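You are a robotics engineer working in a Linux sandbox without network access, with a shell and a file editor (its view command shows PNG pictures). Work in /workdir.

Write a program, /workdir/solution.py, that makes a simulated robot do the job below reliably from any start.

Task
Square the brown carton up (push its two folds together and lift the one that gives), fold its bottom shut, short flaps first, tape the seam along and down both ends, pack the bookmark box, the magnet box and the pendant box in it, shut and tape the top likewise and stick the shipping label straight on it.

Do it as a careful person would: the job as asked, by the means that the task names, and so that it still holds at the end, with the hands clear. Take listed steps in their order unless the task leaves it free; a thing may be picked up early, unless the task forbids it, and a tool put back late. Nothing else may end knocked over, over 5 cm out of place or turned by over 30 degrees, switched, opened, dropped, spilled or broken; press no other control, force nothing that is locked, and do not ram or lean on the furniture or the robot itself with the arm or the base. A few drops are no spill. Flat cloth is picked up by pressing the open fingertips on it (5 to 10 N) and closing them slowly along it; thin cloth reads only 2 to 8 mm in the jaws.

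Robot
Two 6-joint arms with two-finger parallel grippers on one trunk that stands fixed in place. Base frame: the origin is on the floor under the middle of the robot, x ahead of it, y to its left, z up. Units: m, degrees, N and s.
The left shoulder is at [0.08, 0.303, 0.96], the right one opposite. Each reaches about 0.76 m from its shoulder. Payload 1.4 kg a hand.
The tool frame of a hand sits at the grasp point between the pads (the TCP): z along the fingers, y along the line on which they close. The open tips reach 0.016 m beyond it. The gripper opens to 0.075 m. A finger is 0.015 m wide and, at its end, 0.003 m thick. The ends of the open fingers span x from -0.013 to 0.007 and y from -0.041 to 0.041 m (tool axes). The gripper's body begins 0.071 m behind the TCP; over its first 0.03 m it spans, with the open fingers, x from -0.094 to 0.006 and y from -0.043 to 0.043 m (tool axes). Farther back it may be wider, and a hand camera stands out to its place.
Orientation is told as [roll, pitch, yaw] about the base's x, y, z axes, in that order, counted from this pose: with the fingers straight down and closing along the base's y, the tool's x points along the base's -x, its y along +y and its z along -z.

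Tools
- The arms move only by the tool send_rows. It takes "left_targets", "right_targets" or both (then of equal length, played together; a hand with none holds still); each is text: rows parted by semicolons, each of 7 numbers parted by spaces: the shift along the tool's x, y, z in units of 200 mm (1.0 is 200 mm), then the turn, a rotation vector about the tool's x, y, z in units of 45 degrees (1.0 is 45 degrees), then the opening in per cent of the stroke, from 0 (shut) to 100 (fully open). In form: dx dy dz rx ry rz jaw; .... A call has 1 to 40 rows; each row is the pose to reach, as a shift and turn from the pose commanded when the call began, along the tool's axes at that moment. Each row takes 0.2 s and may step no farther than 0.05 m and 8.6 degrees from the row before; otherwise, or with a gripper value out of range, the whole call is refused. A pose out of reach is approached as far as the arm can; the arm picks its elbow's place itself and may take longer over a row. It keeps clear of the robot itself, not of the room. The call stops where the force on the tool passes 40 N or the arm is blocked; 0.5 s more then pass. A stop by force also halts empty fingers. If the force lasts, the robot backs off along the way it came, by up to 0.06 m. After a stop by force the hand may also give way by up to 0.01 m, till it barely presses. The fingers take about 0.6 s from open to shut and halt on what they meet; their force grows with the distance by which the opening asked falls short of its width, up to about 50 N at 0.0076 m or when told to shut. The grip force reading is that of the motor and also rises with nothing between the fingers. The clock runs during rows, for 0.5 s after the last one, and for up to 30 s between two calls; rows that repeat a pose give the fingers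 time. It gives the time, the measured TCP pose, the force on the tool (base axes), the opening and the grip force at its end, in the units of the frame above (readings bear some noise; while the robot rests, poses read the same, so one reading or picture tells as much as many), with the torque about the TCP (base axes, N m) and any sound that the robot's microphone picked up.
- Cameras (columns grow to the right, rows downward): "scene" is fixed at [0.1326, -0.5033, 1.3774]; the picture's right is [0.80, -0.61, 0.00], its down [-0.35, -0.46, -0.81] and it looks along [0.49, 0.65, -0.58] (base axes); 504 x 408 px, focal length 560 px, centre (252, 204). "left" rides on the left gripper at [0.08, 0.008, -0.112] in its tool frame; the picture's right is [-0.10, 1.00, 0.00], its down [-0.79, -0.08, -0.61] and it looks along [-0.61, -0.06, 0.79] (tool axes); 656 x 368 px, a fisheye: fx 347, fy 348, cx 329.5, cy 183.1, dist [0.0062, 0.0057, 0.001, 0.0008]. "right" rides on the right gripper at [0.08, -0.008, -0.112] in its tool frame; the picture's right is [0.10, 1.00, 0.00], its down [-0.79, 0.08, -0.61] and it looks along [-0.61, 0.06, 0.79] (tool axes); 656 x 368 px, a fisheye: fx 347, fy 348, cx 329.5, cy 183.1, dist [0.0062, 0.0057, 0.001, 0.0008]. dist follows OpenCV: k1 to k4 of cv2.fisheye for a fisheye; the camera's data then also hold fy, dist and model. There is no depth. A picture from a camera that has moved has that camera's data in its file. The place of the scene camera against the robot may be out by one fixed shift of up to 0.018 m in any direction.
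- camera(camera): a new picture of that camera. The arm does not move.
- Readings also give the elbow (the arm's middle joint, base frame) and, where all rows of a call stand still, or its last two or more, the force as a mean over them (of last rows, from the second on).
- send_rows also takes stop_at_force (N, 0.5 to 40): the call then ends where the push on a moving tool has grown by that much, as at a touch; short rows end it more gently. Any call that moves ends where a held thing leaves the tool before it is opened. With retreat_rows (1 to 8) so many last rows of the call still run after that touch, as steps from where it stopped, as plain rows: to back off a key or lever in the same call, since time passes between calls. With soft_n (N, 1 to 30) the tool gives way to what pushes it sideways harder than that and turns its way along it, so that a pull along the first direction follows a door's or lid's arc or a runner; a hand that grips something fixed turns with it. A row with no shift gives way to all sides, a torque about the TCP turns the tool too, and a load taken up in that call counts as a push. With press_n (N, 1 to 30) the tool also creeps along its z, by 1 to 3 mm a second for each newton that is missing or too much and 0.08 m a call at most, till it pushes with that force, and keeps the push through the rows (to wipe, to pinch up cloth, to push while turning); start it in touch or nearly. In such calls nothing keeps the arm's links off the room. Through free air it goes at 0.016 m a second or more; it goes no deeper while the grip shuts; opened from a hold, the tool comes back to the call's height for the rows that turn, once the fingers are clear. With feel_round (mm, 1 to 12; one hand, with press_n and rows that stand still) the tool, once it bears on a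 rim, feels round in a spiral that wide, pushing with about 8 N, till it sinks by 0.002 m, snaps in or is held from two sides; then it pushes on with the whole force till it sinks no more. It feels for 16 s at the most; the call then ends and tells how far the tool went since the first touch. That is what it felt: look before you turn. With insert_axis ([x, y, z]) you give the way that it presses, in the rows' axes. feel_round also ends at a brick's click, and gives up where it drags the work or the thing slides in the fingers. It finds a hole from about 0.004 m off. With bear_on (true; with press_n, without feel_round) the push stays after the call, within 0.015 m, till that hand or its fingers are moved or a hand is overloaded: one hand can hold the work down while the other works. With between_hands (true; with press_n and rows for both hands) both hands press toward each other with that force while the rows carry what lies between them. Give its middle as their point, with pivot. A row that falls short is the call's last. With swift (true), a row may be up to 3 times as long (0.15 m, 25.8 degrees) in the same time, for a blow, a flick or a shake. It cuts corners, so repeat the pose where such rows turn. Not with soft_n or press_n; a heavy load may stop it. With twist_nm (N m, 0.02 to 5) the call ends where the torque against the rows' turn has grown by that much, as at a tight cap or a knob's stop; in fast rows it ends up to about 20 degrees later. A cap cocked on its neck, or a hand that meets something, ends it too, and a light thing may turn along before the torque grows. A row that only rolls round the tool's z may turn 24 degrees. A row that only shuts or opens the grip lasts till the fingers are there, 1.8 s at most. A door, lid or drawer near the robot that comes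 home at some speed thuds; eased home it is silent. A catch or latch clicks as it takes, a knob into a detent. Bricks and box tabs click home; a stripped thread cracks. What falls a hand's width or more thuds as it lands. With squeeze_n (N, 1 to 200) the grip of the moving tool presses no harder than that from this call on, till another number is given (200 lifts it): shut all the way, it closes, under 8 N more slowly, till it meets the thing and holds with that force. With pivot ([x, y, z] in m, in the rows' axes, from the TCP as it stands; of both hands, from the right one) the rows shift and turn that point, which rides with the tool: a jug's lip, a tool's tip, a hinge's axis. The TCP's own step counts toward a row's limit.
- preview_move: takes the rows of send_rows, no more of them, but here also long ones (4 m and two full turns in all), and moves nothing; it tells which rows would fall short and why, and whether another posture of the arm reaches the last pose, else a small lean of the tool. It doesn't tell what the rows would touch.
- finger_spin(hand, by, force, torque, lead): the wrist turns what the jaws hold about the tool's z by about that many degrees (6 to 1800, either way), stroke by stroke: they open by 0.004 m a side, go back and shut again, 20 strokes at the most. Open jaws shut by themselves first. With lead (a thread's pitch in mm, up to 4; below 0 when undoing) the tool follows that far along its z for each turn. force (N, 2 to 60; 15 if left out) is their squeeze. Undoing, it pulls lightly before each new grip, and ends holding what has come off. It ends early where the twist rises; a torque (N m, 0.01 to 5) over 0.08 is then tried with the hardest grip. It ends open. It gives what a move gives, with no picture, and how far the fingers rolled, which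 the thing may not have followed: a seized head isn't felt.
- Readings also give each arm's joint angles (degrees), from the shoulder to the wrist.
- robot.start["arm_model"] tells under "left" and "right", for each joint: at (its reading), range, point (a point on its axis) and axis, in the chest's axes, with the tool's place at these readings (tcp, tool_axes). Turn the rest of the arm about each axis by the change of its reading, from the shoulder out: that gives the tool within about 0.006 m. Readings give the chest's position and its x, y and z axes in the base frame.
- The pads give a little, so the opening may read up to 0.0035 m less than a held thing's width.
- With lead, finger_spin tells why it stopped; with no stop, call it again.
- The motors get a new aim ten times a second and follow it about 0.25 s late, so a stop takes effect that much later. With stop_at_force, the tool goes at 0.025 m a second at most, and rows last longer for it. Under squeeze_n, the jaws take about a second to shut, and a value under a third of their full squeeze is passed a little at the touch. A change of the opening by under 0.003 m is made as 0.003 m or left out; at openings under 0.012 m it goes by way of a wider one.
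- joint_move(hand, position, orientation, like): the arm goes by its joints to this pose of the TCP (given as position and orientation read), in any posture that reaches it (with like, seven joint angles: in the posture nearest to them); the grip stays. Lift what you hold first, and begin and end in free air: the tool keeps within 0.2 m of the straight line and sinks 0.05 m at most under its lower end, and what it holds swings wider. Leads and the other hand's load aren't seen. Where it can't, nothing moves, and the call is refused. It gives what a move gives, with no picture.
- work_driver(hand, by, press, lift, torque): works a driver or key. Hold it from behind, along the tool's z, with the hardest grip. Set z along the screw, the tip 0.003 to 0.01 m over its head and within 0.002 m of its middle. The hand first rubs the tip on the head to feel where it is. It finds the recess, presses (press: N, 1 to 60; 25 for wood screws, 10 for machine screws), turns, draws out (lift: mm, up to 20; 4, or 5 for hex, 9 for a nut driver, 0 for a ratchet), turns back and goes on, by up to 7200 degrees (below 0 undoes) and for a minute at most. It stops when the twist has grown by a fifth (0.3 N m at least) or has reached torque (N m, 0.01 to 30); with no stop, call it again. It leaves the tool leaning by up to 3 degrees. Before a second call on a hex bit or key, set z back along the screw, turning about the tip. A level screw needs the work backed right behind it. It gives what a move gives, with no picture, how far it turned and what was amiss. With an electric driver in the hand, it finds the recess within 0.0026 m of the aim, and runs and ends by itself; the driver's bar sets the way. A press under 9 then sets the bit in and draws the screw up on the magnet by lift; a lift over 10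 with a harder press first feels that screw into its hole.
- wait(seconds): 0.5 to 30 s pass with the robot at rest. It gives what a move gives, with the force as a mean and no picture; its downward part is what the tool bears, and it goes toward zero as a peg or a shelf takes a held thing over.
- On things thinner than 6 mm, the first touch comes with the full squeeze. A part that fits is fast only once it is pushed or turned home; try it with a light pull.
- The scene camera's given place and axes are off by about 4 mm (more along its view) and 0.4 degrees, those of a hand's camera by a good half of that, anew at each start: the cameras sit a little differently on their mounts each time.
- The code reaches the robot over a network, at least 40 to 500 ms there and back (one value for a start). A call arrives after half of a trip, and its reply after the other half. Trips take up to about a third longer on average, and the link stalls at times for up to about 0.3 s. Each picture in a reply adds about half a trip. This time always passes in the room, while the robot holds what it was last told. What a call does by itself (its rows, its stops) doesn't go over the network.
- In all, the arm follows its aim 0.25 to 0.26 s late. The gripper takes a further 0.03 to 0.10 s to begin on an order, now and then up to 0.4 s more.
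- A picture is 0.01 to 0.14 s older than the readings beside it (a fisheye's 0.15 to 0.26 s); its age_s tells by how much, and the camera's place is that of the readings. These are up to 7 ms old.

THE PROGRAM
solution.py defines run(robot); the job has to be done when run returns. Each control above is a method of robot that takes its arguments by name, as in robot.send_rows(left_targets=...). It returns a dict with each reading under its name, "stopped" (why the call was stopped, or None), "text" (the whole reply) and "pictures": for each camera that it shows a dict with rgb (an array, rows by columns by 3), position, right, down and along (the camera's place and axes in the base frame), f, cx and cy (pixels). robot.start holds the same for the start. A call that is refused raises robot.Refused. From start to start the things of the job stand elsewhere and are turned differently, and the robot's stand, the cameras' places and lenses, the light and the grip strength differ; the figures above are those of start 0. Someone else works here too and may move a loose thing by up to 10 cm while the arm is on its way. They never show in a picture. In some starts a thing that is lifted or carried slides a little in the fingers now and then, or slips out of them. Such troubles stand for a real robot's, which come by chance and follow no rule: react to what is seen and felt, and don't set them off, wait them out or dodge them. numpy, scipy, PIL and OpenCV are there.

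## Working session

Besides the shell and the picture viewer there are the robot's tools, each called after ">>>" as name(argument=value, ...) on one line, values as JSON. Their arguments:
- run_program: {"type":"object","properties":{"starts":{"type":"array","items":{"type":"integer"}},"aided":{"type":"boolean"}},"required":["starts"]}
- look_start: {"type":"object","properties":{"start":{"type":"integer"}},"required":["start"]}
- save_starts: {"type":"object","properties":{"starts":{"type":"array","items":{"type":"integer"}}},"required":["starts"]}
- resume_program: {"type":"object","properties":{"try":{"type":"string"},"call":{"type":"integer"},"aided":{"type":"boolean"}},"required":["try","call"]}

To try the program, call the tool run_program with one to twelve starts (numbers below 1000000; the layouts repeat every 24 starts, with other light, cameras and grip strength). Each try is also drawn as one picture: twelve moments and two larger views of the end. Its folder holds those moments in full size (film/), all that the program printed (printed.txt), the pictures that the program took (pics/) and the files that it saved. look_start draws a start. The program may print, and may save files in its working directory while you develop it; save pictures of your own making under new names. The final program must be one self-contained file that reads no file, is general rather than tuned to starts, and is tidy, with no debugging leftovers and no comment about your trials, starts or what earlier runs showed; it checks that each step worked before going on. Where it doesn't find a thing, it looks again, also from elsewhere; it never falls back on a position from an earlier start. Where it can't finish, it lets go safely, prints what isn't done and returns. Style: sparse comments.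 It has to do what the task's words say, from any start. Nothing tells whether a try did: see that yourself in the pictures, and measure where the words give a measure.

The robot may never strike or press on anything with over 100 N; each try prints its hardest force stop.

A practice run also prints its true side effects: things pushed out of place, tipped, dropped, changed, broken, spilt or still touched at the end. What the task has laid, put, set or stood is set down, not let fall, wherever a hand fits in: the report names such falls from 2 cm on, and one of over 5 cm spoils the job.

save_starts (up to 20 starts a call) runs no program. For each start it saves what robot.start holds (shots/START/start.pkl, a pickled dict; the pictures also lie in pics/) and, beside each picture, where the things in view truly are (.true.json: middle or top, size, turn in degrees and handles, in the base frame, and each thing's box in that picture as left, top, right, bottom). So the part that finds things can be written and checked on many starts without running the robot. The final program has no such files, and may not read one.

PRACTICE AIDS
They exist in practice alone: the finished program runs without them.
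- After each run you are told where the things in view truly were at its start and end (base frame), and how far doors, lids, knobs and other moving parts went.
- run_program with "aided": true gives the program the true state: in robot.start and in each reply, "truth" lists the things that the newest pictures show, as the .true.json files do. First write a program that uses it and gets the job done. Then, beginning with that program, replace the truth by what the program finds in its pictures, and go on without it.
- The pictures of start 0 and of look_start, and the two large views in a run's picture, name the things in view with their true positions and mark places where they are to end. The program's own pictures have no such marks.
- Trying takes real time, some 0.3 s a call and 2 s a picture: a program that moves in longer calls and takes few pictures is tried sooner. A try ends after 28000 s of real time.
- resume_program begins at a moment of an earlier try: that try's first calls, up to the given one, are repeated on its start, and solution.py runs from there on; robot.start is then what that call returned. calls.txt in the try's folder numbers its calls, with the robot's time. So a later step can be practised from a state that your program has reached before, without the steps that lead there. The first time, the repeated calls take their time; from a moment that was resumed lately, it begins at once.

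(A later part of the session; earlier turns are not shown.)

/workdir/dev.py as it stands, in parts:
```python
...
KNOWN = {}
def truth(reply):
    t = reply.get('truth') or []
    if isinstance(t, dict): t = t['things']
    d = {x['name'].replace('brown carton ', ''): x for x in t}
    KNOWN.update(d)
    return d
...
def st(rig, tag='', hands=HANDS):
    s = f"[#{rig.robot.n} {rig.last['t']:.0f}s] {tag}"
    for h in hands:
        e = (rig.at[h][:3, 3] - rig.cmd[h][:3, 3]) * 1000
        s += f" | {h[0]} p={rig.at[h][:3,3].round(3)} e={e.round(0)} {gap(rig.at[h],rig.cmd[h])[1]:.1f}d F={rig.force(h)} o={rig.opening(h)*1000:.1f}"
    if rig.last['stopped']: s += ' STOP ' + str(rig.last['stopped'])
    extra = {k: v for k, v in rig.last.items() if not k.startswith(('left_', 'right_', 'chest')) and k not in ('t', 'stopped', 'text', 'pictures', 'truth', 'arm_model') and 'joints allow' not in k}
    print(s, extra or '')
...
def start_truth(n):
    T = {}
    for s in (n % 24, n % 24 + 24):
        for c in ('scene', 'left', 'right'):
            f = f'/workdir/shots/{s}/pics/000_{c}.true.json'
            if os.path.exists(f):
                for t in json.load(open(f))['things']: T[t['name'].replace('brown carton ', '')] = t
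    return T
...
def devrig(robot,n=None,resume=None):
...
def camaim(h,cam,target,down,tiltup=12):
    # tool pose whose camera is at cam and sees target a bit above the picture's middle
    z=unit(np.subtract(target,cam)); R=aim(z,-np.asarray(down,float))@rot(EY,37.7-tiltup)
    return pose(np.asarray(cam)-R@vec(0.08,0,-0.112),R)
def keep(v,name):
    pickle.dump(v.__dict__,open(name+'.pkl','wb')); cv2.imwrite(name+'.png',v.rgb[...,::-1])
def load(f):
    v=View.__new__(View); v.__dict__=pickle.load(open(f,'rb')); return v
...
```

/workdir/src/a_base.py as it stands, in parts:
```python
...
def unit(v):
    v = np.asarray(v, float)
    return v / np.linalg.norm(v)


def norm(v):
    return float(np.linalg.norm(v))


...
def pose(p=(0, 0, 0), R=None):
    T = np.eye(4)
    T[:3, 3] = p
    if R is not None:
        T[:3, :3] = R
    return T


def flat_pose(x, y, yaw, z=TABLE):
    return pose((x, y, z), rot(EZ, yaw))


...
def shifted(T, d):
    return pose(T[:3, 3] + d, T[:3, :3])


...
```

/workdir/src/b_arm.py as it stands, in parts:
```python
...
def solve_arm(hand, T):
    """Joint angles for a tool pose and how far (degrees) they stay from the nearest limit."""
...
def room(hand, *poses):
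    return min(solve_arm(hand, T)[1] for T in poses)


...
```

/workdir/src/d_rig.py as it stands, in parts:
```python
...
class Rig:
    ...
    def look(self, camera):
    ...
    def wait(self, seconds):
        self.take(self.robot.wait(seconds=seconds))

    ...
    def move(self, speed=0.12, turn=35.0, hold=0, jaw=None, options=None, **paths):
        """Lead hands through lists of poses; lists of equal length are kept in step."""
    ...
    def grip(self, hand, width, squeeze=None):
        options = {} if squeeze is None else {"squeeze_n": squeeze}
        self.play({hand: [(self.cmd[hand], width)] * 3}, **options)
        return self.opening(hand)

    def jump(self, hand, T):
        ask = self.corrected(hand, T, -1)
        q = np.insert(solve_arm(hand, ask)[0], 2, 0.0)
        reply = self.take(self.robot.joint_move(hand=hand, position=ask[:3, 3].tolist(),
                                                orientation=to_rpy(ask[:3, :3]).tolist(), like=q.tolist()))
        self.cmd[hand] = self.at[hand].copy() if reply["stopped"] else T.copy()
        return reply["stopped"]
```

View /workdir/start0/pics/000_scene.png

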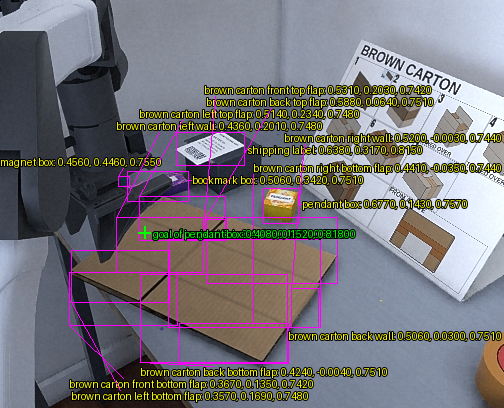

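```bash
cd /workdir && ls runs/010_start1 runs/010_start1/film runs/010_start1/pics | head -80; cat runs/010_start1/log.txt | cut -c1-260; cat t4.py; python3 -c "
import json
print(json.dumps(json.load(open('shots/1/pics/000_scene.true.json')),indent=0)[:6000].replace('\n',' '))"
```

```text
runs/010_start1:
calls.txt
film
film.png
l90.pkl
l90.png
log.txt
pics
printed.txt
r90.pkl
r90.png
solution.py
states.pkl

runs/010_start1/film:
00_0s.png
01_6s.png
02_6s.png
03_11s.png
04_16s.png
05_20s.png
06_20s.png
07_25s.png
08_31s.png
09_31s.png
10_31s.png
11_31s.png

runs/010_start1/pics:
000_left.json
000_left.png
000_right.json
000_right.png
000_scene.json
000_scene.png
006_left.json
006_left.png
008_left.json
008_left.png
010_left.json
010_left.png
013_left.json
013_left.png
015_left.json
015_left.png
018_left.json
018_left.png
020_left.json
020_left.png
021_scene.json
021_scene.png
022_right.json
022_right.png
023_left.json
023_left.png
025_left.json
025_left.png
028_left.json
028_left.png
031_scene.json
031_scene.png
[#4 6s] (2, 12) | l p=[0.341 0.042 0.756] e=[-13.  25. -15.] 7.4d F=[ 0.5 13.8  6.4] o=0.0 | r p=[ 0.386 -0.335  0.758] e=[  8. -30.  -2.] 8.5d F=[  2.8 -11.4   2.8] o=0.0 
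     l lW=2 rW=2 ([0.359, -0.076, 0.742], -83.0, 0)
[#6 8s] (10, 14) | l p=[0.341 0.041 0.756] e=[-15.  29. -17.] 8.9d F=[-2.2 13.9  1.8] o=0.0 | r p=[ 0.387 -0.334  0.777] e=[ 11. -36.  -4.] 10.2d F=[  2.2 -12.4  -0.5] o=0.0 
     l lW=2 rW=2 ([0.36, -0.076, 0.747], -82.0, 3)
[#8 10s] (10, 25) | l p=[0.342 0.039 0.757] e=[-23.  48. -36.] 15.6d F=[-4.3 23.3  1.4] o=0.0 | r p=[ 0.387 -0.331  0.78 ] e=[ 19. -60.  -7.] 18.0d F=[  5.1 -24.1   2.9] o=0.0 
     l lW=10 rW=10 ([0.36, -0.077, 0.742], -82.0, 0)
[#10 11s] (10, 32) | l p=[0.343 0.038 0.758] e=[-26.  59. -49.] 19.9d F=[-7.5 29.4  4.2] o=0.0 | r p=[ 0.386 -0.329  0.779] e=[ 24. -75. -14.] 23.0d F=[  5.4 -30.1   2.7] o=0.0 
     l lW=10 rW=10 ([0.36, -0.077, 0.742], -82.0, 0)
[#12 14s] (30, 10) | l p=[0.34  0.042 0.754] e=[-12.  21. -13.] 6.5d F=[-1.8  9.7  1.7] o=0.0 | r p=[ 0.386 -0.318  0.827] e=[  6. -26.  -1.] 7.9d F=[ 0.5 -8.5  1.9] o=0.0 
     l lW=29 rW=29 ([0.36, -0.077, 0.742], -83.0, 0)
[#14 16s] (60, 4) | l p=[0.34  0.043 0.754] e=[-6.  9. -4.] 2.7d F=[1.4 5.7 3.4] o=0.0 | r p=[ 0.38  -0.268  0.883] e=[  1. -16.   1.] 4.6d F=[ 1.7 -5.5  1.8] o=0.0 
     l lW=59 rW=59 ([0.36, -0.078, 0.742], -83.0, 0)
[#16 19s] (90, 3) | l p=[0.34  0.044 0.753] e=[-4.  7. -3.] 2.1d F=[-2.7  3.4  1.9] o=0.0 | r p=[ 0.368 -0.188  0.902] e=[-2. -7.  0.] 2.0d F=[-1.4 -2.7  0.4] o=0.0 
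     l lW=93 rW=93 
     s lW=93 rW=93 ([0.36, -0.079, 0.743], -83.0, 1)
[#21 22s]  | l p=[0.34  0.044 0.753] e=[-1.  2.  0.] 0.3d F=[0.9 2.7 4.8] o=0.0 | r p=[ 0.378 -0.264  0.885] e=[-1. -2.  2.] 0.8d F=[ 0.9 -1.3 -0.2] o=0.0 
     l lW=62 rW=62 ([0.36, -0.078, 0.742], -83.0, 0)
[#23 25s]  | l p=[0.34  0.044 0.753] e=[-1.  2.  1.] 0.3d F=[1.6 2.3 3.2] o=0.0 | r p=[ 0.388 -0.345  0.907] e=[-1. -2.  1.] 0.4d F=[-2.3 -0.9 -0.3] o=0.0 
     l lW=37 rW=37 ([0.36, -0.078, 0.742], -83.0, 0)
     s lW=37 rW=37 ([0.36, -0.078, 0.742], -83.0, 0)
from dev import *
ROLLER=vec(0.1415,-0.0505,0.0)
def grasp(al,x=-0.05): return pose((x,-0.018,-0.003),aim(-EZ*cos(al)+EX*sin(al),-EX))
def gunpose(p,psi,phi):
    t=vec(cos(psi),sin(psi),0); gx=-EZ*cos(phi)-t*sin(phi); gy=-t*cos(phi)+EZ*sin(phi)
    R=np.c_[gx,gy,np.cross(gx,gy)]
    return pose(p-R@ROLLER,R)
for endphi in (10,55):
 print('end lean',endphi)
 for al in (0,25,45,70):
  for psi in range(0,360,15):
    best=[]
    for x in np.arange(0.32,0.52,0.03):
      for y in np.arange(-0.25,0.11,0.05):
        t=vec(cos(psi),sin(psi),0); c=vec(x,y,0); m=99
        for top in (0.85,0.92):
          for s,dz,phi in ((-0.125,-0.045,5),(-0.125,0.012,5),(0,0.012,10),(0.125,0.012,endphi),(0.15 if endphi<20 else 0.125,-0.045,endphi)):
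            m=min(m,room('right',gunpose(c+t*s+EZ*(top+dz),psi,phi)@grasp(al)))
            if m<0:break
        if m>3: best.append((round(m),round(x,2),round(y,2)))
    if best: b=np.array(best); print(al,psi,len(b),'best',b[b[:,0].argmax()],'x',b[:,1].min(),b[:,1].max(),'y',b[:,2].min(),b[:,2].max())
{ "time_s": 0.0, "things": [ { "name": "brown carton", "centre": [ 0.359, -0.075, 0.742 ], "size": [ 0.22, 0.101, 0.004 ], "yaw": -83.0, "tilt": 0, "foot_top_z": [ 0.74, 0.743 ] }, { "name": "bookmark box", "centre": [ 0.398, 0.344, 0.751 ], "size": [ 0.15, 0.045, 0.022 ], "yaw": 74.0, "tilt": 0, "foot_top_z": [ 0.74, 0.762 ], "box": [ 181, 98, 198, 133 ] }, { "name": "brown carton inside", "top": [ 0.315, -0.081, 0.818 ], "size": [ 0.208, 0.138 ], "yaw": -83.0 }, { "name": "magnet box", "centre": [ 0.403, 0.149, 0.755 ], "size": [ 0.1, 0.052, 0.03 ], "yaw": -177.0, "tilt": 0, "foot_top_z": [ 0.74, 0.77 ], "box": [ 192, 139, 237, 166 ] }, { "name": "pendant box", "centre": [ 0.579, -0.071, 0.757 ], "size": [ 0.054, 0.054, 0.034 ], "yaw": 59.0, "tilt": 0, "foot_top_z": [ 0.74, 0.774 ], "box": [ 306, 169, 332, 197 ] }, { "name": "shipping label", "centre": [ 0.54, 0.128, 0.815 ], "size": [ 0.076, 0.114, 0.0 ], "yaw": -110.0, "tilt": 0, "foot_top_z": [ 0.814, 0.816 ], "box": [ 244, 114, 292, 131 ] }, { "name": "brown carton left bottom flap", "centre": [ 0.27, -0.051, 0.748 ], "handles": [ [ 0.244, -0.079, 0.749 ] ], "moves": "turns", "axis": [ 0.13, -0.99, 0.03 ], "pivot": [ 0.308, -0.046, 0.748 ], "now": 0.0, "shut_open": [ 90.0, 0.0 ], "box": [ 159, 193, 220, 247 ] }, { "name": "brown carton left wall", "centre": [ 0.354, -0.04, 0.748 ], "moves": "turns", "axis": [ -0.99, -0.13, 0.0 ], "pivot": [ 0.364, -0.115, 0.749 ], "now": 2.0, "shut_open": [ 90.0, 0.0 ], "box": [ 190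, 179, 259, 232 ] }, { "name": "brown carton front bottom flap", "centre": [ 0.271, -0.087, 0.742 ], "handles": [ [ 0.237, -0.055, 0.742 ] ], "moves": "turns", "axis": [ -0.13, 0.99, 0.0 ], "pivot": [ 0.309, -0.082, 0.742 ], "now": 0.0, "shut_open": [ 90.0, 0.0 ], "box": [ 158, 206, 218, 274 ] }, { "name": "brown carton back wall", "centre": [ 0.378, -0.224, 0.751 ], "moves": "turns", "axis": [ -0.99, -0.13, 0.0 ], "pivot": [ 0.392, -0.333, 0.749 ], "now": 178.0, "shut_open": [ 90.0, 0.0 ], "box": [ 218, 215, 325, 314 ] }, { "name": "brown carton back bottom flap", "centre": [ 0.29, -0.235, 0.751 ], "handles": [ [ 0.265, -0.275, 0.751 ] ], "moves": "turns", "axis": [ 0.13, -0.99, 0.0 ], "pivot": [ 0.328, -0.23, 0.751 ], "now": 0.0, "shut_open": [ 90.0, 0.0 ], "box": [ 186, 234, 277, 332 ] }, { "name": "brown carton left top flap", "centre": [ 0.439, -0.03, 0.748 ], "handles": [ [ 0.468, -0.026, 0.748 ] ], "moves": "turns", "axis": [ -0.13, 0.99, -0.03 ], "pivot": [ 0.401, -0.034, 0.748 ], "now": 0.0, "shut_open": [ 90.0, 0.0 ], "box": [ 227, 170, 288, 215 ] }, { "name": "brown carton front top flap", "centre": [ 0.447, -0.064, 0.742 ], "handles": [ [ 0.477, -0.06, 0.742 ] ], "moves": "turns", "axis": [ 0.13, -0.99, 0.0 ], "pivot": [ 0.409, -0.069, 0.742 ], "now": 0.0, "shut_open": [ 90.0, 0.0 ], "box": [ 255, 170, 288, 216 ] }, { "name": "brown carton right bottom flap", "centre": [ 0.298, -0.27, 0.744 ], "handles": [ [ 0.266, -0.25, 0.744 ] ], "moves": "turns", "axis": [ -0.13, 0.99, -0.03 ], "pivot": [ 0.336, -0.265, 0.744 ], "now": -0.0, "shut_open": [ 90.0, 0.0 ], "box": [ 241, 313, 277, 333 ] }, { "name": "brown carton right wall", "centre": [ 0.383, -0.259, 0.744 ], "moves": "turns", "axis": [ -0.99, -0.13, 0.0 ], "pivot": [ 0.373, -0.184, 0.743 ], "now": 2.0, "shut_open":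 [ 90.0, 0.0 ], "box": [ 279, 290, 323, 314 ] }, { "name": "brown carton back top flap", "centre": [ 0.466, -0.212, 0.751 ], "handles": [ [ 0.496, -0.209, 0.751 ] ], "moves": "turns", "axis": [ -0.13, 0.99, 0.0 ], "pivot": [ 0.428, -0.217, 0.751 ], "now": 0.0, "shut_open": [ 90.0, 0.0 ], "box": [ 262, 204, 355, 287 ] } ] }
```

```bash
cd /workdir && ls v; ls runs/*/ | head -150; cat runs/010_start1/printed.txt | tail -30
```

```text
a.png
b.png
c.png
m.png
runs/003_start1/:
calls.txt
film
film.png
pics
printed.txt
solution.py

runs/004_start1/:
calib.pkl
calls.txt
film
film.png
pics
printed.txt
solution.py

runs/004_start11/:
calib.pkl
calls.txt
film
film.png
pics
printed.txt
solution.py

runs/005_start1/:
calls.txt
closed.pkl
closed.png
film
film.png
g3.pkl
g3.png
g5.pkl
g5.png
half.pkl
half.png
hand1.pkl
hand1.png
hand2.pkl
hand2.png
hand3.pkl
hand3.png
leaf.pkl
leaf.png
log.txt
pics
printed.txt
solution.py

runs/006_start1/:
calls.txt
film
film.png
l0.pkl
l0.png
l1.pkl
l1.png
log.txt
pics
printed.txt
r0.pkl
r0.png
r1.pkl
r1.png
solution.py

runs/007_start1/:
S.pkl
calls.txt
film
film.png
l_0_0_0.pkl
l_0_0_0.png
l_0_0_24.pkl
l_0_0_24.png
l_0_30_0.pkl
l_0_30_0.png
l_15_15_0.pkl
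l_15_15_0.png
l_15_15_24.pkl
l_15_15_24.png
l_30_0_0.pkl
l_30_0_0.png
l_30_0_24.pkl
l_30_0_24.png
log.txt
pics
printed.txt
r_0_0_0.pkl
r_0_0_0.png
r_0_0_24.pkl
r_0_0_24.png
r_0_30_0.pkl
r_0_30_0.png
r_15_15_0.pkl
r_15_15_0.png
r_15_15_24.pkl
r_15_15_24.png
r_30_0_0.pkl
r_30_0_0.png
r_30_0_24.pkl
r_30_0_24.png
solution.py

runs/008_start1/:
calls.txt
film
film.png
l_0_0.004_1.pkl
l_0_0.004_1.png
l_38_0.004_1.pkl
l_38_0.004_1.png
l_38_0.007_1.pkl
l_38_0.007_1.png
l_38_0.01_1.pkl
l_38_0.01_1.png
log.txt
pics
printed.txt
r_0_0.004_1.pkl
r_0_0.004_1.png
r_38_0.004_1.pkl
r_38_0.004_1.png
r_38_0.007_1.pkl
r_38_0.007_1.png
r_38_0.01_1.pkl
r_38_0.01_1.png
solution.py

runs/009_start1/:
calls.txt
film
film.png
l_0_0.02_25.pkl
l_0_0.02_25.png
l_0_0.0_25.pkl
l_0_0.0_25.png
log.txt
pics
printed.txt
r_0_0.02_25.pkl
r_0_0.02_25.png
r_0_0.0_25.pkl
r_0_0.0_25.png
solution.py

runs/010_start1/:
calls.txt
```

View /workdir/runs/010_start1/film.png

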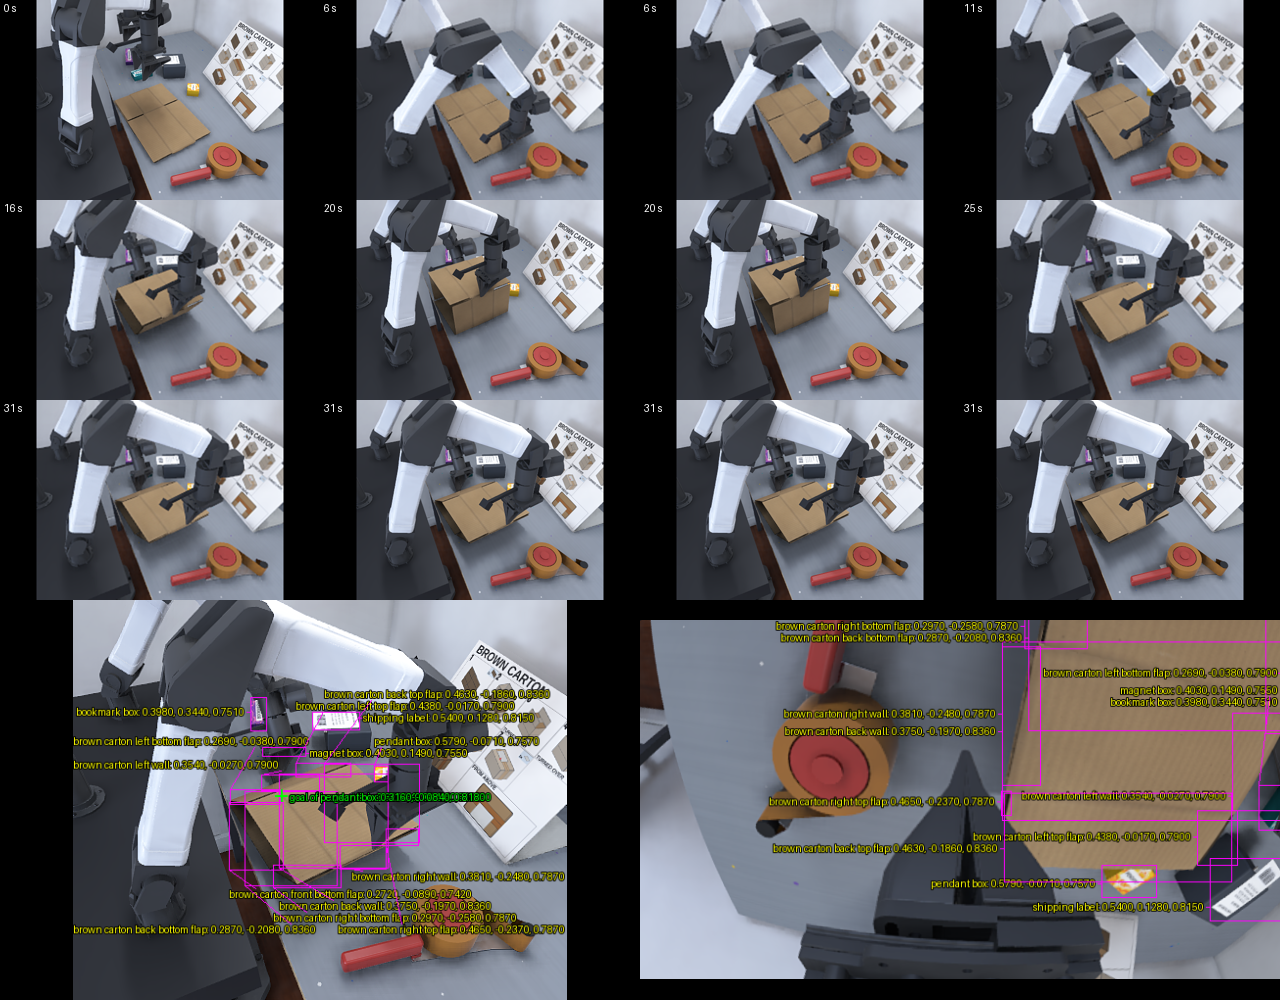

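```bash
cd /workdir && cat mont.py && python3 mont.py 2 1.0 runs/005_start1/g3.png runs/005_start1/g5.png runs/005_start1/leaf.png runs/006_start1/r0.png
```

```text
import sys,cv2,numpy as np
def mont(files,cols,scale=1.0,out='v/m.png',labels=None):
    ims=[cv2.imread(f) if isinstance(f,str) else f for f in files]
    ims=[cv2.resize(i,None,fx=scale,fy=scale,interpolation=cv2.INTER_AREA if scale<1 else cv2.INTER_CUBIC) for i in ims]
    h=max(i.shape[0] for i in ims);w=max(i.shape[1] for i in ims)
    rows=(len(ims)+cols-1)//cols
    M=np.zeros((rows*h,cols*w,3),np.uint8)
    for k,i in enumerate(ims):
        M[k//cols*h:k//cols*h+i.shape[0],k%cols*w:k%cols*w+i.shape[1]]=i
        t=labels[k] if labels else (files[k].split('/')[-1][:-4] if isinstance(files[k],str) else str(k))
        cv2.putText(M,t,(k%cols*w+3,k//cols*h+14),0,0.45,(0,255,255),1)
    cv2.imwrite(out,M)
if __name__=='__main__':
    mont(sys.argv[3:],int(sys.argv[1]),float(sys.argv[2]))
```

View /workdir/v/m.png

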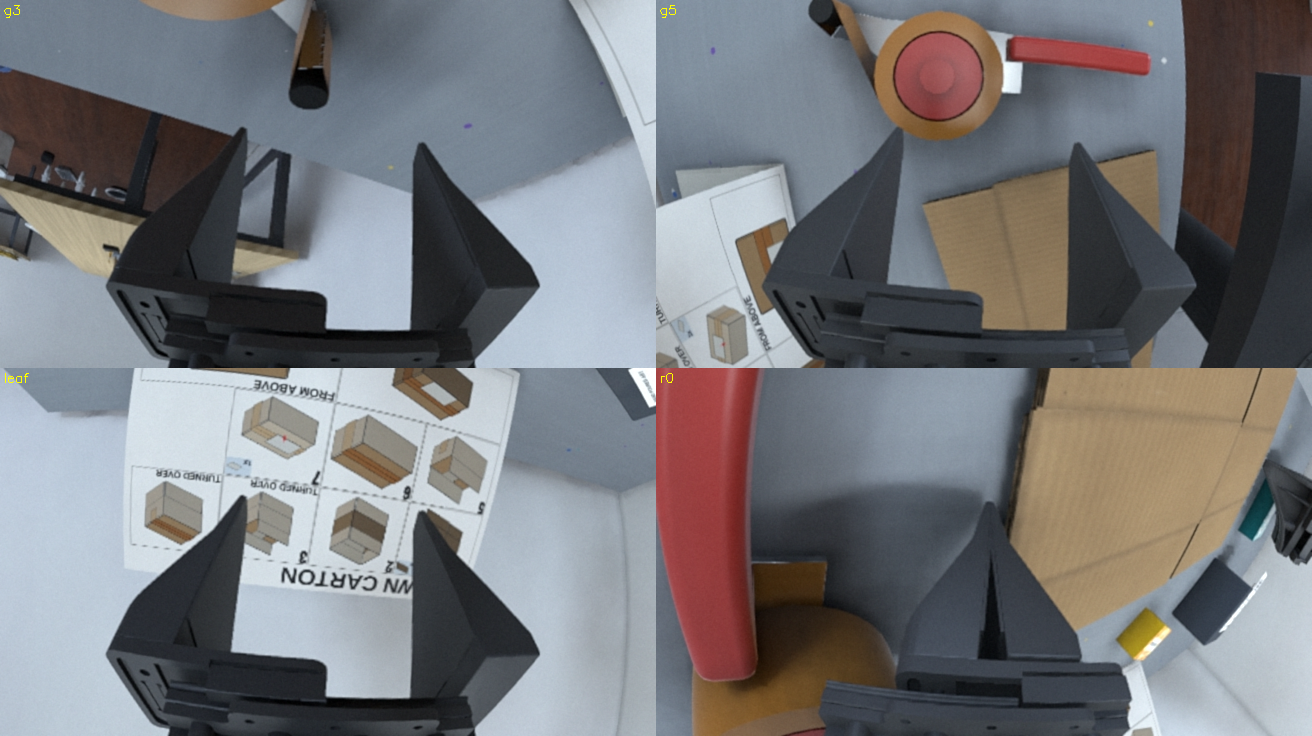

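```bash
cd /workdir && python3 -c "
from dev import *
T=start_truth(1); g=[v for k,v in T.items() if 'tape' in k or 'gun' in k]; print(g)
for n in (1,):
  for k,v in T.items():
    if 'carton' not in k and 'wall' not in k and 'flap' not in k: print(k,v)
a=cv2.imread('runs/005_start1/g5.png')[0:170,120:520]; b=cv2.imread('runs/005_start1/g3.png')[0:170,150:550]
cv2.imwrite('v/a.png',np.vstack([cv2.resize(a,None,fx=3,fy=3,interpolation=cv2.INTER_CUBIC),cv2.resize(b,None,fx=3,fy=3,interpolation=cv2.INTER_CUBIC)]))
"
```

```text
[]
bookmark box {'name': 'bookmark box', 'centre': [0.398, 0.344, 0.751], 'size': [0.15, 0.045, 0.022], 'yaw': 74.0, 'tilt': 0, 'foot_top_z': [0.74, 0.762], 'box': [547, 159, 617, 223]}
inside {'name': 'brown carton inside', 'top': [0.315, -0.081, 0.818], 'size': [0.208, 0.138], 'yaw': -83.0}
magnet box {'name': 'magnet box', 'centre': [0.403, 0.149, 0.755], 'size': [0.1, 0.052, 0.03], 'yaw': -177.0, 'tilt': 0, 'foot_top_z': [0.74, 0.77], 'box': [455, 139, 519, 217]}
pendant box {'name': 'pendant box', 'centre': [0.579, -0.071, 0.757], 'size': [0.054, 0.054, 0.034], 'yaw': 59.0, 'tilt': 0, 'foot_top_z': [0.74, 0.774], 'box': [274, 228, 326, 279]}
shipping label {'name': 'shipping label', 'centre': [0.54, 0.128, 0.815], 'size': [0.076, 0.114, 0.0], 'yaw': -110.0, 'tilt': 0, 'foot_top_z': [0.814, 0.816]}
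label feeder {'name': 'label feeder', 'centre': [0.564, 0.119, 0.777], 'size': [0.12, 0.118, 0.075], 'yaw': -110.0, 'tilt': 0, 'foot_top_z': [0.74, 0.815], 'box': [371, 226, 408, 309]}
```

View /workdir/v/a.png

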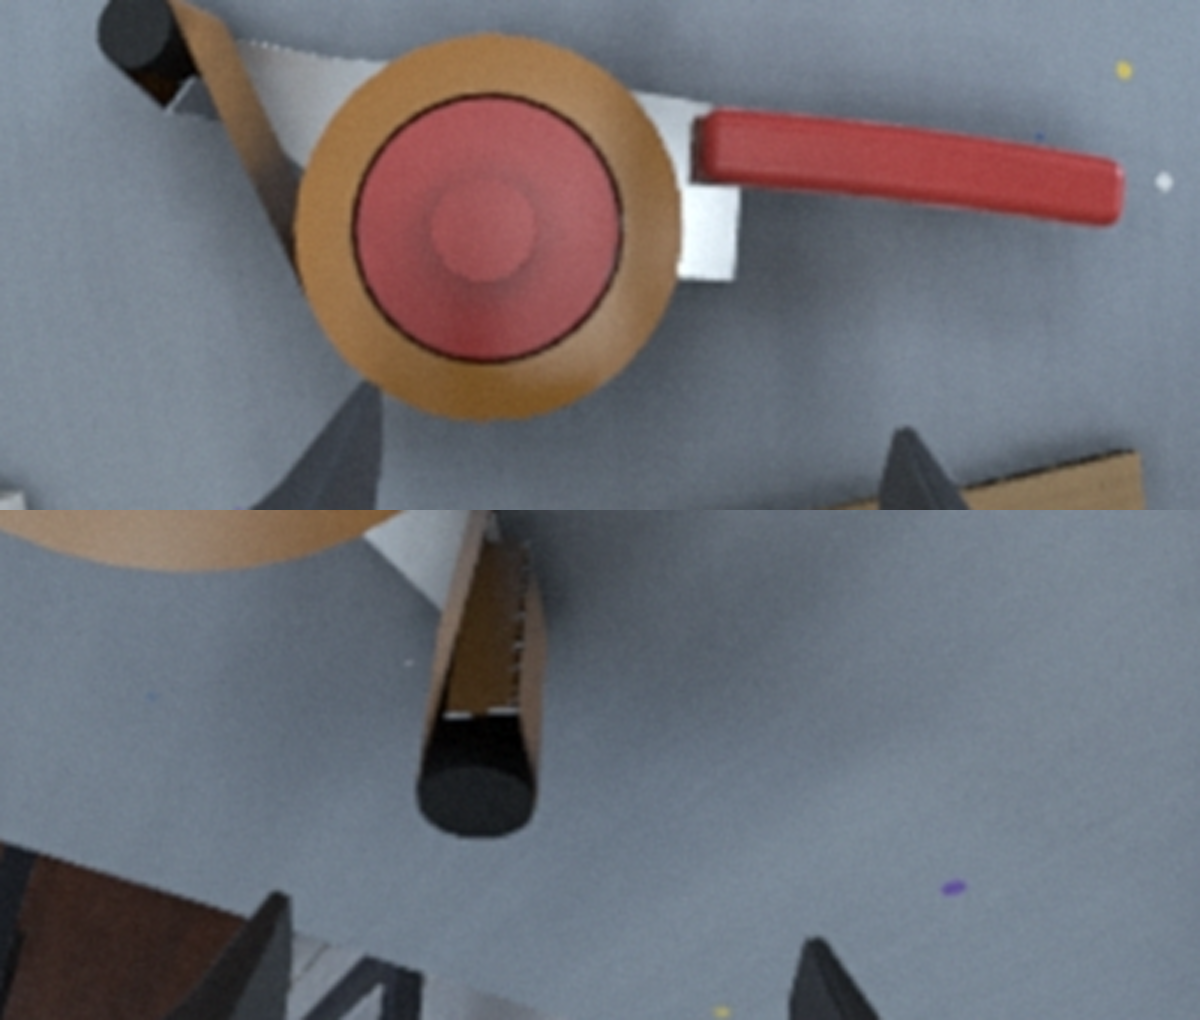

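```bash
cd /workdir && cat > t4.py <<'EOF'
from dev import *
ROLLER=vec(0.1415,-0.0505,0.0)
def grasp(al,rev,x=-0.05): return pose((x,-0.018,-0.003),aim(-EZ*cos(al)+EX*sin(al),EX if rev else -EX))
def gunpose(p,psi,phi):
    t=vec(cos(psi),sin(psi),0); gx=-EZ*cos(phi)-t*sin(phi); gy=-t*cos(phi)+EZ*sin(phi)
    R=np.c_[gx,gy,np.cross(gx,gy)]
    return pose(p-R@ROLLER,R)
if __name__=='__main__':
 for hand in ('right','left'):
  for rev in (1,):
   for al in (0,20,40,60):
    G=grasp(al,rev)
    for psi in range(0,360,15):
     best=[]
     t=vec(cos(psi),sin(psi),0)
     P=[gunpose(t*s+EZ*(top+dz),psi,phi)@G for top in (0.85,0.92) for s,dz,phi in ((-0.125,-0.045,0),(-0.125,0.012,0),(0,0.012,10),(0.125,0.012,10),(0.125,0.012,45),(0.125,-0.045,55))]
     for x in np.arange(0.32,0.57,0.04):
      for y in np.arange(-0.3,0.21,0.05):
        c=vec(x,y,0); m=99
        for T in P:
            m=min(m,room(hand,shifted(T,c)))
            if m<3:break
        if m>3: best.append((round(m),round(x,2),round(y,2)))
     if best: b=np.array(best); print(hand,rev,al,psi,len(b),'best',b[b[:,0].argmax()],'x',b[:,1].min(),b[:,1].max(),'y',b[:,2].min(),b[:,2].max())
EOF
time python3 t4.py
```

```text
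right 1 0 45 1 best [ 3.    0.44 -0.3 ] x 0.44 0.44 y -0.3 -0.3
right 1 0 60 6 best [20.    0.52 -0.3 ] x 0.44 0.52 y -0.3 -0.2
right 1 0 75 16 best [29.    0.56 -0.3 ] x 0.4 0.56 y -0.3 -0.1
right 1 0 90 30 best [31.    0.56 -0.25] x 0.32 0.56 y -0.3 -0.05
right 1 0 105 44 best [33.    0.56 -0.1 ] x 0.32 0.56 y -0.3 0.05
right 1 0 120 50 best [40.    0.56 -0.  ] x 0.32 0.56 y -0.3 0.1
right 1 0 135 46 best [39.    0.52  0.1 ] x 0.32 0.56 y -0.15 0.2
right 1 0 150 30 best [38.    0.36  0.2 ] x 0.32 0.56 y -0.05 0.2
right 1 0 165 14 best [24.    0.32  0.2 ] x 0.32 0.48 y 0.05 0.2
right 1 0 180 3 best [12.    0.32  0.2 ] x 0.32 0.36 y 0.15 0.2
right 1 20 75 8 best [16.    0.48 -0.3 ] x 0.32 0.52 y -0.3 -0.25
right 1 20 90 20 best [30.    0.56 -0.3 ] x 0.32 0.56 y -0.3 -0.2
right 1 20 105 34 best [37.    0.52 -0.3 ] x 0.32 0.56 y -0.3 -0.1
right 1 20 120 47 best [40.    0.52 -0.2 ] x 0.32 0.56 y -0.3 -0.0
right 1 20 135 48 best [40.    0.48 -0.1 ] x 0.32 0.52 y -0.3 0.1
right 1 20 150 37 best [39.    0.4   0.05] x 0.32 0.48 y -0.25 0.2
right 1 20 165 17 best [39.    0.32  0.1 ] x 0.32 0.4 y -0.15 0.2
right 1 20 180 2 best [14.    0.32  0.05] x 0.32 0.32 y -0.0 0.05
right 1 40 90 2 best [ 8.    0.44 -0.3 ] x 0.4 0.44 y -0.3 -0.3
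right 1 40 105 11 best [22.    0.44 -0.3 ] x 0.36 0.52 y -0.3 -0.2
right 1 40 120 18 best [22.    0.44 -0.2 ] x 0.32 0.48 y -0.3 -0.1
right 1 40 135 17 best [22.    0.4  -0.15] x 0.32 0.44 y -0.25 -0.0
right 1 40 150 11 best [22.    0.32 -0.  ] x 0.32 0.36 y -0.2 0.05
right 1 40 165 2 best [10.    0.32 -0.05] x 0.32 0.32 y -0.1 -0.05
left 1 0 0 2 best [12.    0.32 -0.05] x 0.32 0.32 y -0.05 -0.0
left 1 0 15 15 best [30.    0.32 -0.15] x 0.32 0.4 y -0.25 0.1
left 1 0 30 35 best [40.    0.36 -0.2 ] x 0.32 0.48 y -0.3 0.2
left 1 0 45 54 best [42.    0.48 -0.15] x 0.32 0.56 y -0.25 0.2
left 1 0 60 54 best [38.    0.56 -0.05] x 0.32 0.56 y -0.2 0.2
left 1 0 75 33 best [32.    0.56  0.2 ] x 0.32 0.56 y -0.1 0.2
left 1 0 90 13 best [19.    0.56  0.2 ] x 0.44 0.56 y -0.0 0.2
left 1 0 105 2 best [7.   0.56 0.2 ] x 0.56 0.56 y 0.15 0.2
left 1 20 30 12 best [31.    0.32 -0.15] x 0.32 0.36 y -0.2 0.1
left 1 20 45 28 best [36.    0.32 -0.1 ] x 0.32 0.48 y -0.15 0.15
left 1 20 60 41 best [40.    0.36 -0.05] x 0.32 0.56 y -0.1 0.2
left 1 20 75 35 best [39.    0.48  0.05] x 0.32 0.56 y -0.05 0.2
left 1 20 90 23 best [39.    0.56  0.2 ] x 0.32 0.56 y 0.05 0.2
left 1 20 105 11 best [26.    0.48  0.2 ] x 0.32 0.52 y 0.15 0.2
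left 1 20 120 1 best [6.   0.32 0.2 ] x 0.32 0.32 y 0.2 0.2
left 1 40 45 4 best [23.    0.32 -0.05] x 0.32 0.36 y -0.05 0.05
left 1 40 60 10 best [22.    0.4   0.05] x 0.32 0.44 y -0.0 0.1
left 1 40 75 15 best [22.   0.4  0.1] x 0.32 0.48 y 0.05 0.2
left 1 40 90 10 best [22.    0.44  0.2 ] x 0.32 0.48 y 0.1 0.2
left 1 40 105 3 best [11.    0.36  0.2 ] x 0.32 0.4 y 0.2 0.2
real	0m2.153s
user	0m2.037s
sys	0m0.120s
```

```bash
cd /workdir
python3 -c "
from dev import *
for n in range(24):
  T=start_truth(n); g=[(k,v['centre'],v['size'],v['yaw']) for k,v in T.items() if 'tape' in k or 'gun' in k]; c=T.get('brown carton'); print(n,c and (c['centre'][:2],c['yaw']),g,[(k[:3],v['centre'][:2],v['yaw']) for k,v in T.items() if k.endswith('box') or 'feeder' in k])
"; grep -n -i gun runs/005_start1/log.txt | head -3 | cut -c1-400
```

```text
0 ([0.449, 0.169], -68.0) [] [('boo', [0.506, 0.342], -5.0), ('mag', [0.456, 0.446], 106.0), ('pen', [0.677, 0.143], -54.0)]
1 ([0.359, -0.075], -83.0) [] [('boo', [0.398, 0.344], 74.0), ('mag', [0.403, 0.149], -177.0), ('pen', [0.579, -0.071], 59.0), ('lab', [0.564, 0.119], -110.0)]
2 ([0.387, -0.099], -88.0) [] [('boo', [0.514, 0.237], 109.0), ('mag', [0.372, 0.143], 20.0), ('pen', [0.52, 0.079], 164.0)]
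3 ([0.396, -0.034], -89.0) [] [('boo', [0.454, 0.222], 93.0), ('mag', [0.348, 0.168], 49.0), ('pen', [0.577, -0.185], 68.0)]
4 None [] [('boo', [0.491, 0.227], 0.0), ('mag', [0.386, 0.135], -134.0), ('pen', [0.547, 0.106], 30.0)]
5 None [] [('boo', [0.465, 0.306], -47.0), ('mag', [0.335, 0.264], 115.0), ('pen', [0.671, 0.118], 124.0)]
6 ([0.463, -0.002], -78.0) [('red tape gun', [0.58, -0.464, 0.769], [0.307, 0.125, 0.058], 4.0)] [('boo', [0.568, 0.233], -91.0), ('mag', [0.447, 0.265], 39.0), ('pen', [0.676, -0.068], 87.0)]
7 ([0.463, -0.038], -65.0) [] [('boo', [0.497, 0.217], -86.0), ('mag', [0.415, 0.173], -87.0), ('pen', [0.624, 0.085], -85.0), ('lab', [0.619, 0.275], -87.0)]
8 ([0.376, -0.109], -71.0) [] [('boo', [0.515, 0.172], -111.0), ('mag', [0.349, 0.135], 18.0), ('pen', [0.585, -0.11], -163.0)]
9 None [('red tape gun', [0.583, -0.516, 0.769], [0.307, 0.125, 0.058], 2.0)] [('boo', [0.528, 0.163], 90.0), ('mag', [0.43, 0.071], -69.0), ('pen', [0.714, -0.157], -85.0), ('lab', [0.711, 0.11], -90.0)]
10 ([0.495, -0.102], -81.0) [] [('boo', [0.375, 0.253], 161.0), ('mag', [0.38, 0.098], -7.0), ('pen', [0.673, -0.086], -177.0), ('lab', [0.564, 0.217], -113.0)]
11 ([0.435, -0.055], -90.0) [('red tape gun', [0.483, -0.466, 0.769], [0.307, 0.125, 0.058], 2.0)] [('boo', [0.45, 0.175], -93.0), ('mag', [0.344, 0.24], 9.0), ('pen', [0.613, -0.103], 92.0), ('lab', [0.611, 0.16], -90.0)]
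12 ([0.435, -0.005], -90.0) [] [('boo', [0.373, 0.164], -6.0), ('mag', [0.326, 0.285], 40.0), ('pen', [0.451, 0.324], -140.0), ('lab', [0.611, 0.21], -90.0)]
13 ([0.418, -0.168], -98.0) [] [('boo', [0.469, 0.026], 7.0), ('mag', [0.397, 0.139], 37.0), ('pen', [0.674, -0.015], -102.0)]
14 ([0.395, -0.093], -96.0) [('red tape gun', [0.462, -0.475, 0.769], [0.307, 0.125, 0.058], 10.0)] [('boo', [0.389, 0.255], -167.0), ('mag', [0.371, 0.095], -91.0), ('pen', [0.568, -0.226], 36.0), ('lab', [0.582, 0.081], -113.0)]
15 ([0.369, -0.098], -69.0) [] [('boo', [0.422, 0.183], -93.0), ('mag', [0.28, 0.183], 173.0), ('pen', [0.547, 0.006], 54.0), ('lab', [0.551, 0.188], -85.0)]
16 None [] [('boo', [0.525, 0.204], 79.0), ('mag', [0.408, 0.182], 73.0), ('pen', [0.696, -0.126], -119.0), ('lab', [0.682, 0.126], -103.0)]
17 None [] [('boo', [0.521, 0.255], 140.0), ('mag', [0.355, 0.126], 80.0), ('pen', [0.461, 0.125], 95.0)]
18 ([0.446, -0.099], -74.0) [] [('boo', [0.443, 0.173], 104.0), ('mag', [0.319, 0.195], -89.0), ('pen', [0.604, 0.066], -29.0), ('lab', [0.617, 0.192], -93.0)]
19 ([0.435, -0.005], -90.0) [] [('boo', [0.498, 0.222], 97.0), ('mag', [0.325, 0.236], -41.0), ('pen', [0.606, 0.106], 83.0)]
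20 None [] [('boo', [0.432, 0.315], 77.0), ('mag', [0.4, 0.18], -6.0), ('pen', [0.544, 0.267], -76.0)]
21 None [] [('boo', [0.429, 0.165], -74.0), ('mag', [0.31, 0.154], -19.0), ('pen', [0.591, -0.165], 159.0), ('lab', [0.56, 0.18], -78.0)]
22 ([0.375, -0.382], -135.0) [('red tape gun', [0.119, -0.707, 0.769], [0.307, 0.125, 0.058], -43.0)] [('boo', [0.544, -0.112], 131.0), ('mag', [0.453, -0.155], 74.0), ('pen', [0.489, -0.544], -113.0)]
23 ([0.471, -0.139], -85.0) [] [('boo', [0.508, 0.138], 102.0), ('mag', [0.399, 0.131], -82.0), ('pen', [0.64, -0.086], 145.0)]
```

```bash
cd /workdir && cat >> dev.py <<'EOF'
ROLLER=vec(0.1415,-0.0505,0.0)
def ggrasp(al,rev,x,z=-0.005): return pose((x,-0.018,z),aim(-EZ*cos(al)+EX*sin(al),EX if rev else -EX))
def gunpose(p,psi,phi):
    t=vec(cos(psi),sin(psi),0); gx=-EZ*cos(phi)-t*sin(phi); gy=-t*cos(phi)+EZ*sin(phi)
    R=np.c_[gx,gy,np.cross(gx,gy)]
    return pose(p-R@ROLLER,R)
def gsnap(rig,cam,name=None):
    v=rig.look(cam); d=truth(rig.seen); g=d.get('red tape gun')
    if name: keep(v,name)
    print('    gun',{k:x for k,x in g.items() if k not in('name','box')} if g else None,[(k,x) for k,x in d.items() if 'tape' in k and 'gun' not in k])
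    return v,g
EOF
cat > solution.py <<'EOF'
import sys; sys.path.insert(0,'/workdir')
from dev import *
def run(robot):
    rig=devrig(robot,11); KNOWN.update(start_truth(11))
    g=KNOWN['red tape gun']; G=flat_pose(*g['centre'][:2],g['yaw'],0.769)
    H=ggrasp(25,0,-0.058)
    up=lambda T,d:shifted(T,EZ*d)
    L=camaim('left',(0.40,-0.18,0.92),(0.46,-0.5,0.78),-EZ); print(solve_arm('left',L))
    rig.jump('right',up(G@H,0.08)); 
    rig.jump('left',L)
    rig.move(right=up(G@H,0.004),jaw={'right':0.045},speed=0.08,hold=2); st(rig,'at',['right']); gsnap(rig,'left','a0')
    rig.grip('right',0); st(rig,'grip',['right']); gsnap(rig,'left','a1')
    rig.move(right=up(G@H,0.04),speed=0.06,hold=2); st(rig,'lift',['right']); gsnap(rig,'left','a2')
    G2=flat_pose(0.44,-0.50,58,0.769)
    rig.move(right=up(G2@H,0.04),hold=1);st(rig,'turned',['right']); gsnap(rig,'left','a3')
    rig.move(right=up(G2@H,0.003),speed=0.04,hold=2);st(rig,'down',['right'])
    rig.grip('right',0.045); rig.move(right=up(G2@H,0.1)); v,g=gsnap(rig,'left','a4')
    if g: G2=flat_pose(*g['centre'][:2],g['yaw'],0.769)
    H=ggrasp(0,1,-0.034)
    print(solve_arm('right',G2@H),solve_arm('right',up(G2@H,0.1)))
    rig.jump('right',up(G2@H,0.1)); gsnap(rig,'right','a5')
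    rig.move(right=up(G2@H,0.004),speed=0.08,hold=2); st(rig,'at',['right']); gsnap(rig,'right','a6')
    rig.grip('right',0); st(rig,'grip',['right']); gsnap(rig,'right','a7')
    rig.move(right=up(G2@H,0.06),speed=0.06,hold=2); st(rig,'lift',['right']); gsnap(rig,'left','a8');gsnap(rig,'right','a9')
    rig.wait(5); gsnap(rig,'left')
EOF
```

```text
(no output)
```

>>> run_program(starts=[11], aided=true)

```text
start 11: the program crashed; ended at 2 s after 2 calls; force stops 0; side effects: none; picture: runs/011_start11/film.png
truly, at the start (base frame, m): brown carton middle [0.435, -0.055, 0.742], turned -90.0 degrees; bookmark box middle [0.45, 0.175, 0.751], turned -93.0 degrees; brown carton inside top [0.39, -0.055, 0.818], turned -90.0 degrees; magnet box middle [0.344, 0.24, 0.755], turned 9.0 degrees; pendant box middle [0.613, -0.103, 0.757], turned 92.0 degrees; shipping label middle [0.585, 0.16, 0.815], turned -90.0 degrees; brown carton back bottom flap middle [0.346, -0.205, 0.751], turned to 0.0 degrees (shut 90.0, open 0.0); brown carton front bottom flap middle [0.346, -0.055, 0.742], turned to 0.0 degrees (shut 90.0, open 0.0); brown carton right bottom flap middle [0.35, -0.24, 0.744], turned to -0.0 degrees (shut 90.0, open 0.0); brown carton left bottom flap middle [0.35, -0.02, 0.748], turned to 0.0 degrees (shut 90.0, open 0.0); brown carton back wall middle [0.435, -0.205, 0.751], turned to 178.0 degrees (shut 90.0, open 0.0); brown carton right wall middle [0.435, -0.24, 0.744], turned to 2.0 degrees (shut 90.0, open 0.0); brown carton left wall middle [0.435, -0.02, 0.748], turned to 2.0 degrees (shut 90.0, open 0.0); brown carton back top flap middle [0.524, -0.205, 0.751], turned to 0.0 degrees (shut 90.0, open 0.0);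 label feeder middle [0.611, 0.16, 0.777], turned -90.0 degrees; brown carton front top flap middle [0.524, -0.055, 0.742], turned to 0.0 degrees (shut 90.0, open 0.0)
truly, at the end (base frame, m): brown carton middle [0.435, -0.055, 0.742], turned -90.0 degrees; bookmark box middle [0.45, 0.175, 0.751], turned -93.0 degrees; brown carton inside top [0.39, -0.055, 0.818], turned -90.0 degrees; magnet box middle [0.344, 0.24, 0.755], turned 9.0 degrees; pendant box middle [0.613, -0.103, 0.757], turned 92.0 degrees; shipping label middle [0.585, 0.16, 0.815], turned -90.0 degrees; red tape gun middle [0.483, -0.466, 0.769], turned 2.0 degrees; brown carton right wall middle [0.435, -0.24, 0.744], turned to 2.0 degrees (shut 90.0, open 0.0); brown carton right bottom flap middle [0.35, -0.24, 0.744], turned to -0.0 degrees (shut 90.0, open 0.0); brown carton right top flap middle [0.52, -0.24, 0.744], turned to -0.0 degrees (shut 90.0, open 0.0); brown carton left bottom flap middle [0.35, -0.02, 0.748], turned to 0.0 degrees (shut 90.0, open 0.0); brown carton back wall middle [0.435, -0.205, 0.751], turned to 178.0 degrees (shut 90.0, open 0.0); brown carton left wall middle [0.435, -0.02, 0.748], turned to 2.0 degrees (shut 90.0, open 0.0); brown carton back bottom flap middle [0.346, -0.205, 0.751], turned to 0.0 degrees (shut 90.0, open 0.0); brown carton back top flap middle [0.524, -0.205, 0.751], turned to 0.0 degrees (shut 90.0, open 0.0); brown carton front bottom flap middle [0.346, -0.055, 0.742], turned to 0.0 degrees (shut 90.0, open 0.0)
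truly, parts that move: brown carton back bottom flap turns from 90 (shut) to 0 (open) degrees: 0 at the start, 0 to 0 on the way, 0 at the end; brown carton front bottom flap turns from 90 (shut) to 0 (open) degrees: 0 at the start, 0 to 0 on the way, 0 at the end; brown carton right bottom flap turns from 90 (shut) to 0 (open) degrees: -0 at the start, -0 to -0 on the way, -0 at the end; brown carton left bottom flap turns from 90 (shut) to 0 (open) degrees: 0 at the start, 0 to 0 on the way, 0 at the end; brown carton back wall turns from 90 (shut) to 0 (open) degrees: 178 at the start, 178 to 178 on the way, 178 at the end; brown carton right wall turns from 90 (shut) to 0 (open) degrees: 2 at the start, 2 to 2 on the way, 2 at the end; brown carton left wall turns from 90 (shut) to 0 (open) degrees: 2 at the start, 2 to 2 on the way, 2 at the end; brown carton back top flap turns from 90 (shut) to 0 (open) degrees: 0 at the start, 0 to 0 on the way, 0 at the end
Traceback (most recent call last):
  File "solution.py", line 10, in run
    rig.jump('left',L)
    ~~~~~~~~^^^^^^^^^^
  File "/workdir/src/d_rig.py", line 109, in jump
    reply = self.take(self.robot.joint_move(hand=hand, position=ask[:3, 3].tolist(),
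                      ~~~~~~~~~~~~~~~~~~~~~^^^^^^^^^^^^^^^^^^^^^^^^^^^^^^^^^^^^^^^^^
  File "/workdir/dev.py", line 48, in call
    return getattr(self._r,name)(**kw)
           ~~~~~~~~~~~~~~~~~~~~~^^^^^^
Refused: it found no way there; nothing moved
```

```bash
cd /workdir && cat >> dev.py <<'EOF'
def viewpose(h,cam,target,spread=0.04,zmin=0.86):
    best=(-1e9,None)
    for d in [np.zeros(3)]+[s*e*spread for e in np.eye(3) for s in (-1,1)]:
        z=unit(np.subtract(target,cam+d)); a=unit(np.cross(z,EZ+EX*0.01))
        for roll in range(0,360,15):
            for up in (6,14):
                T=camaim(h,cam+d,target,rot(z,roll)@a,up)
                s=min(room(h,T),25)-norm(d)*100-1000*max(0,zmin-T[2,3])
                if s>best[0]: best=(s,T)
    return best[1]
EOF
python3 -c "
from dev import *
for cam in [(0.40,-0.18,0.92),(0.36,-0.15,1.0),(0.3,-0.2,1.0),(0.35,-0.1,1.05)]:
  T=viewpose('left',vec(*cam),(0.46,-0.5,0.78)); print(cam,T[:3,3],T[:3,2],solve_arm('left',T))
"
```

```text
(0.4, -0.18, 0.92) [ 0.3966 -0.3096  0.8738] [ 0.5276 -0.7134 -0.4611] (array([ 67.5138,  64.5088,  59.0084,  -5.3465, 102.3954, -79.0727]), 30.24759791602159)
(0.36, -0.15, 1.0) [ 0.3834 -0.2656  0.9291] [ 0.7044 -0.5529 -0.4451] (array([ 70.741 ,  53.6548,  70.3717,  -3.4794, 118.8586, -91.2234]), 26.77663841910605)
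(0.3, -0.2, 1.0) [ 0.3273 -0.3093  0.9209] [ 0.7308 -0.543  -0.4135] (array([ 78.0232,  62.0705,  58.6675,   0.4593, 127.031 , -96.694 ]), 21.306035420196963)
(0.35, -0.1, 1.05) [ 0.3717 -0.2135  0.9752] [ 0.6948 -0.5451 -0.4692] (array([ 69.9088,  37.8312,  86.431 ,  -2.2542, 117.7306, -92.1619]), 25.838143074427066)
```

```bash
cd /workdir && sed -i "s/L=camaim.*/L=viewpose('left',vec(0.42,-0.10,0.96),(0.46,-0.5,0.78))/" solution.py
```

```text
(no output)
```

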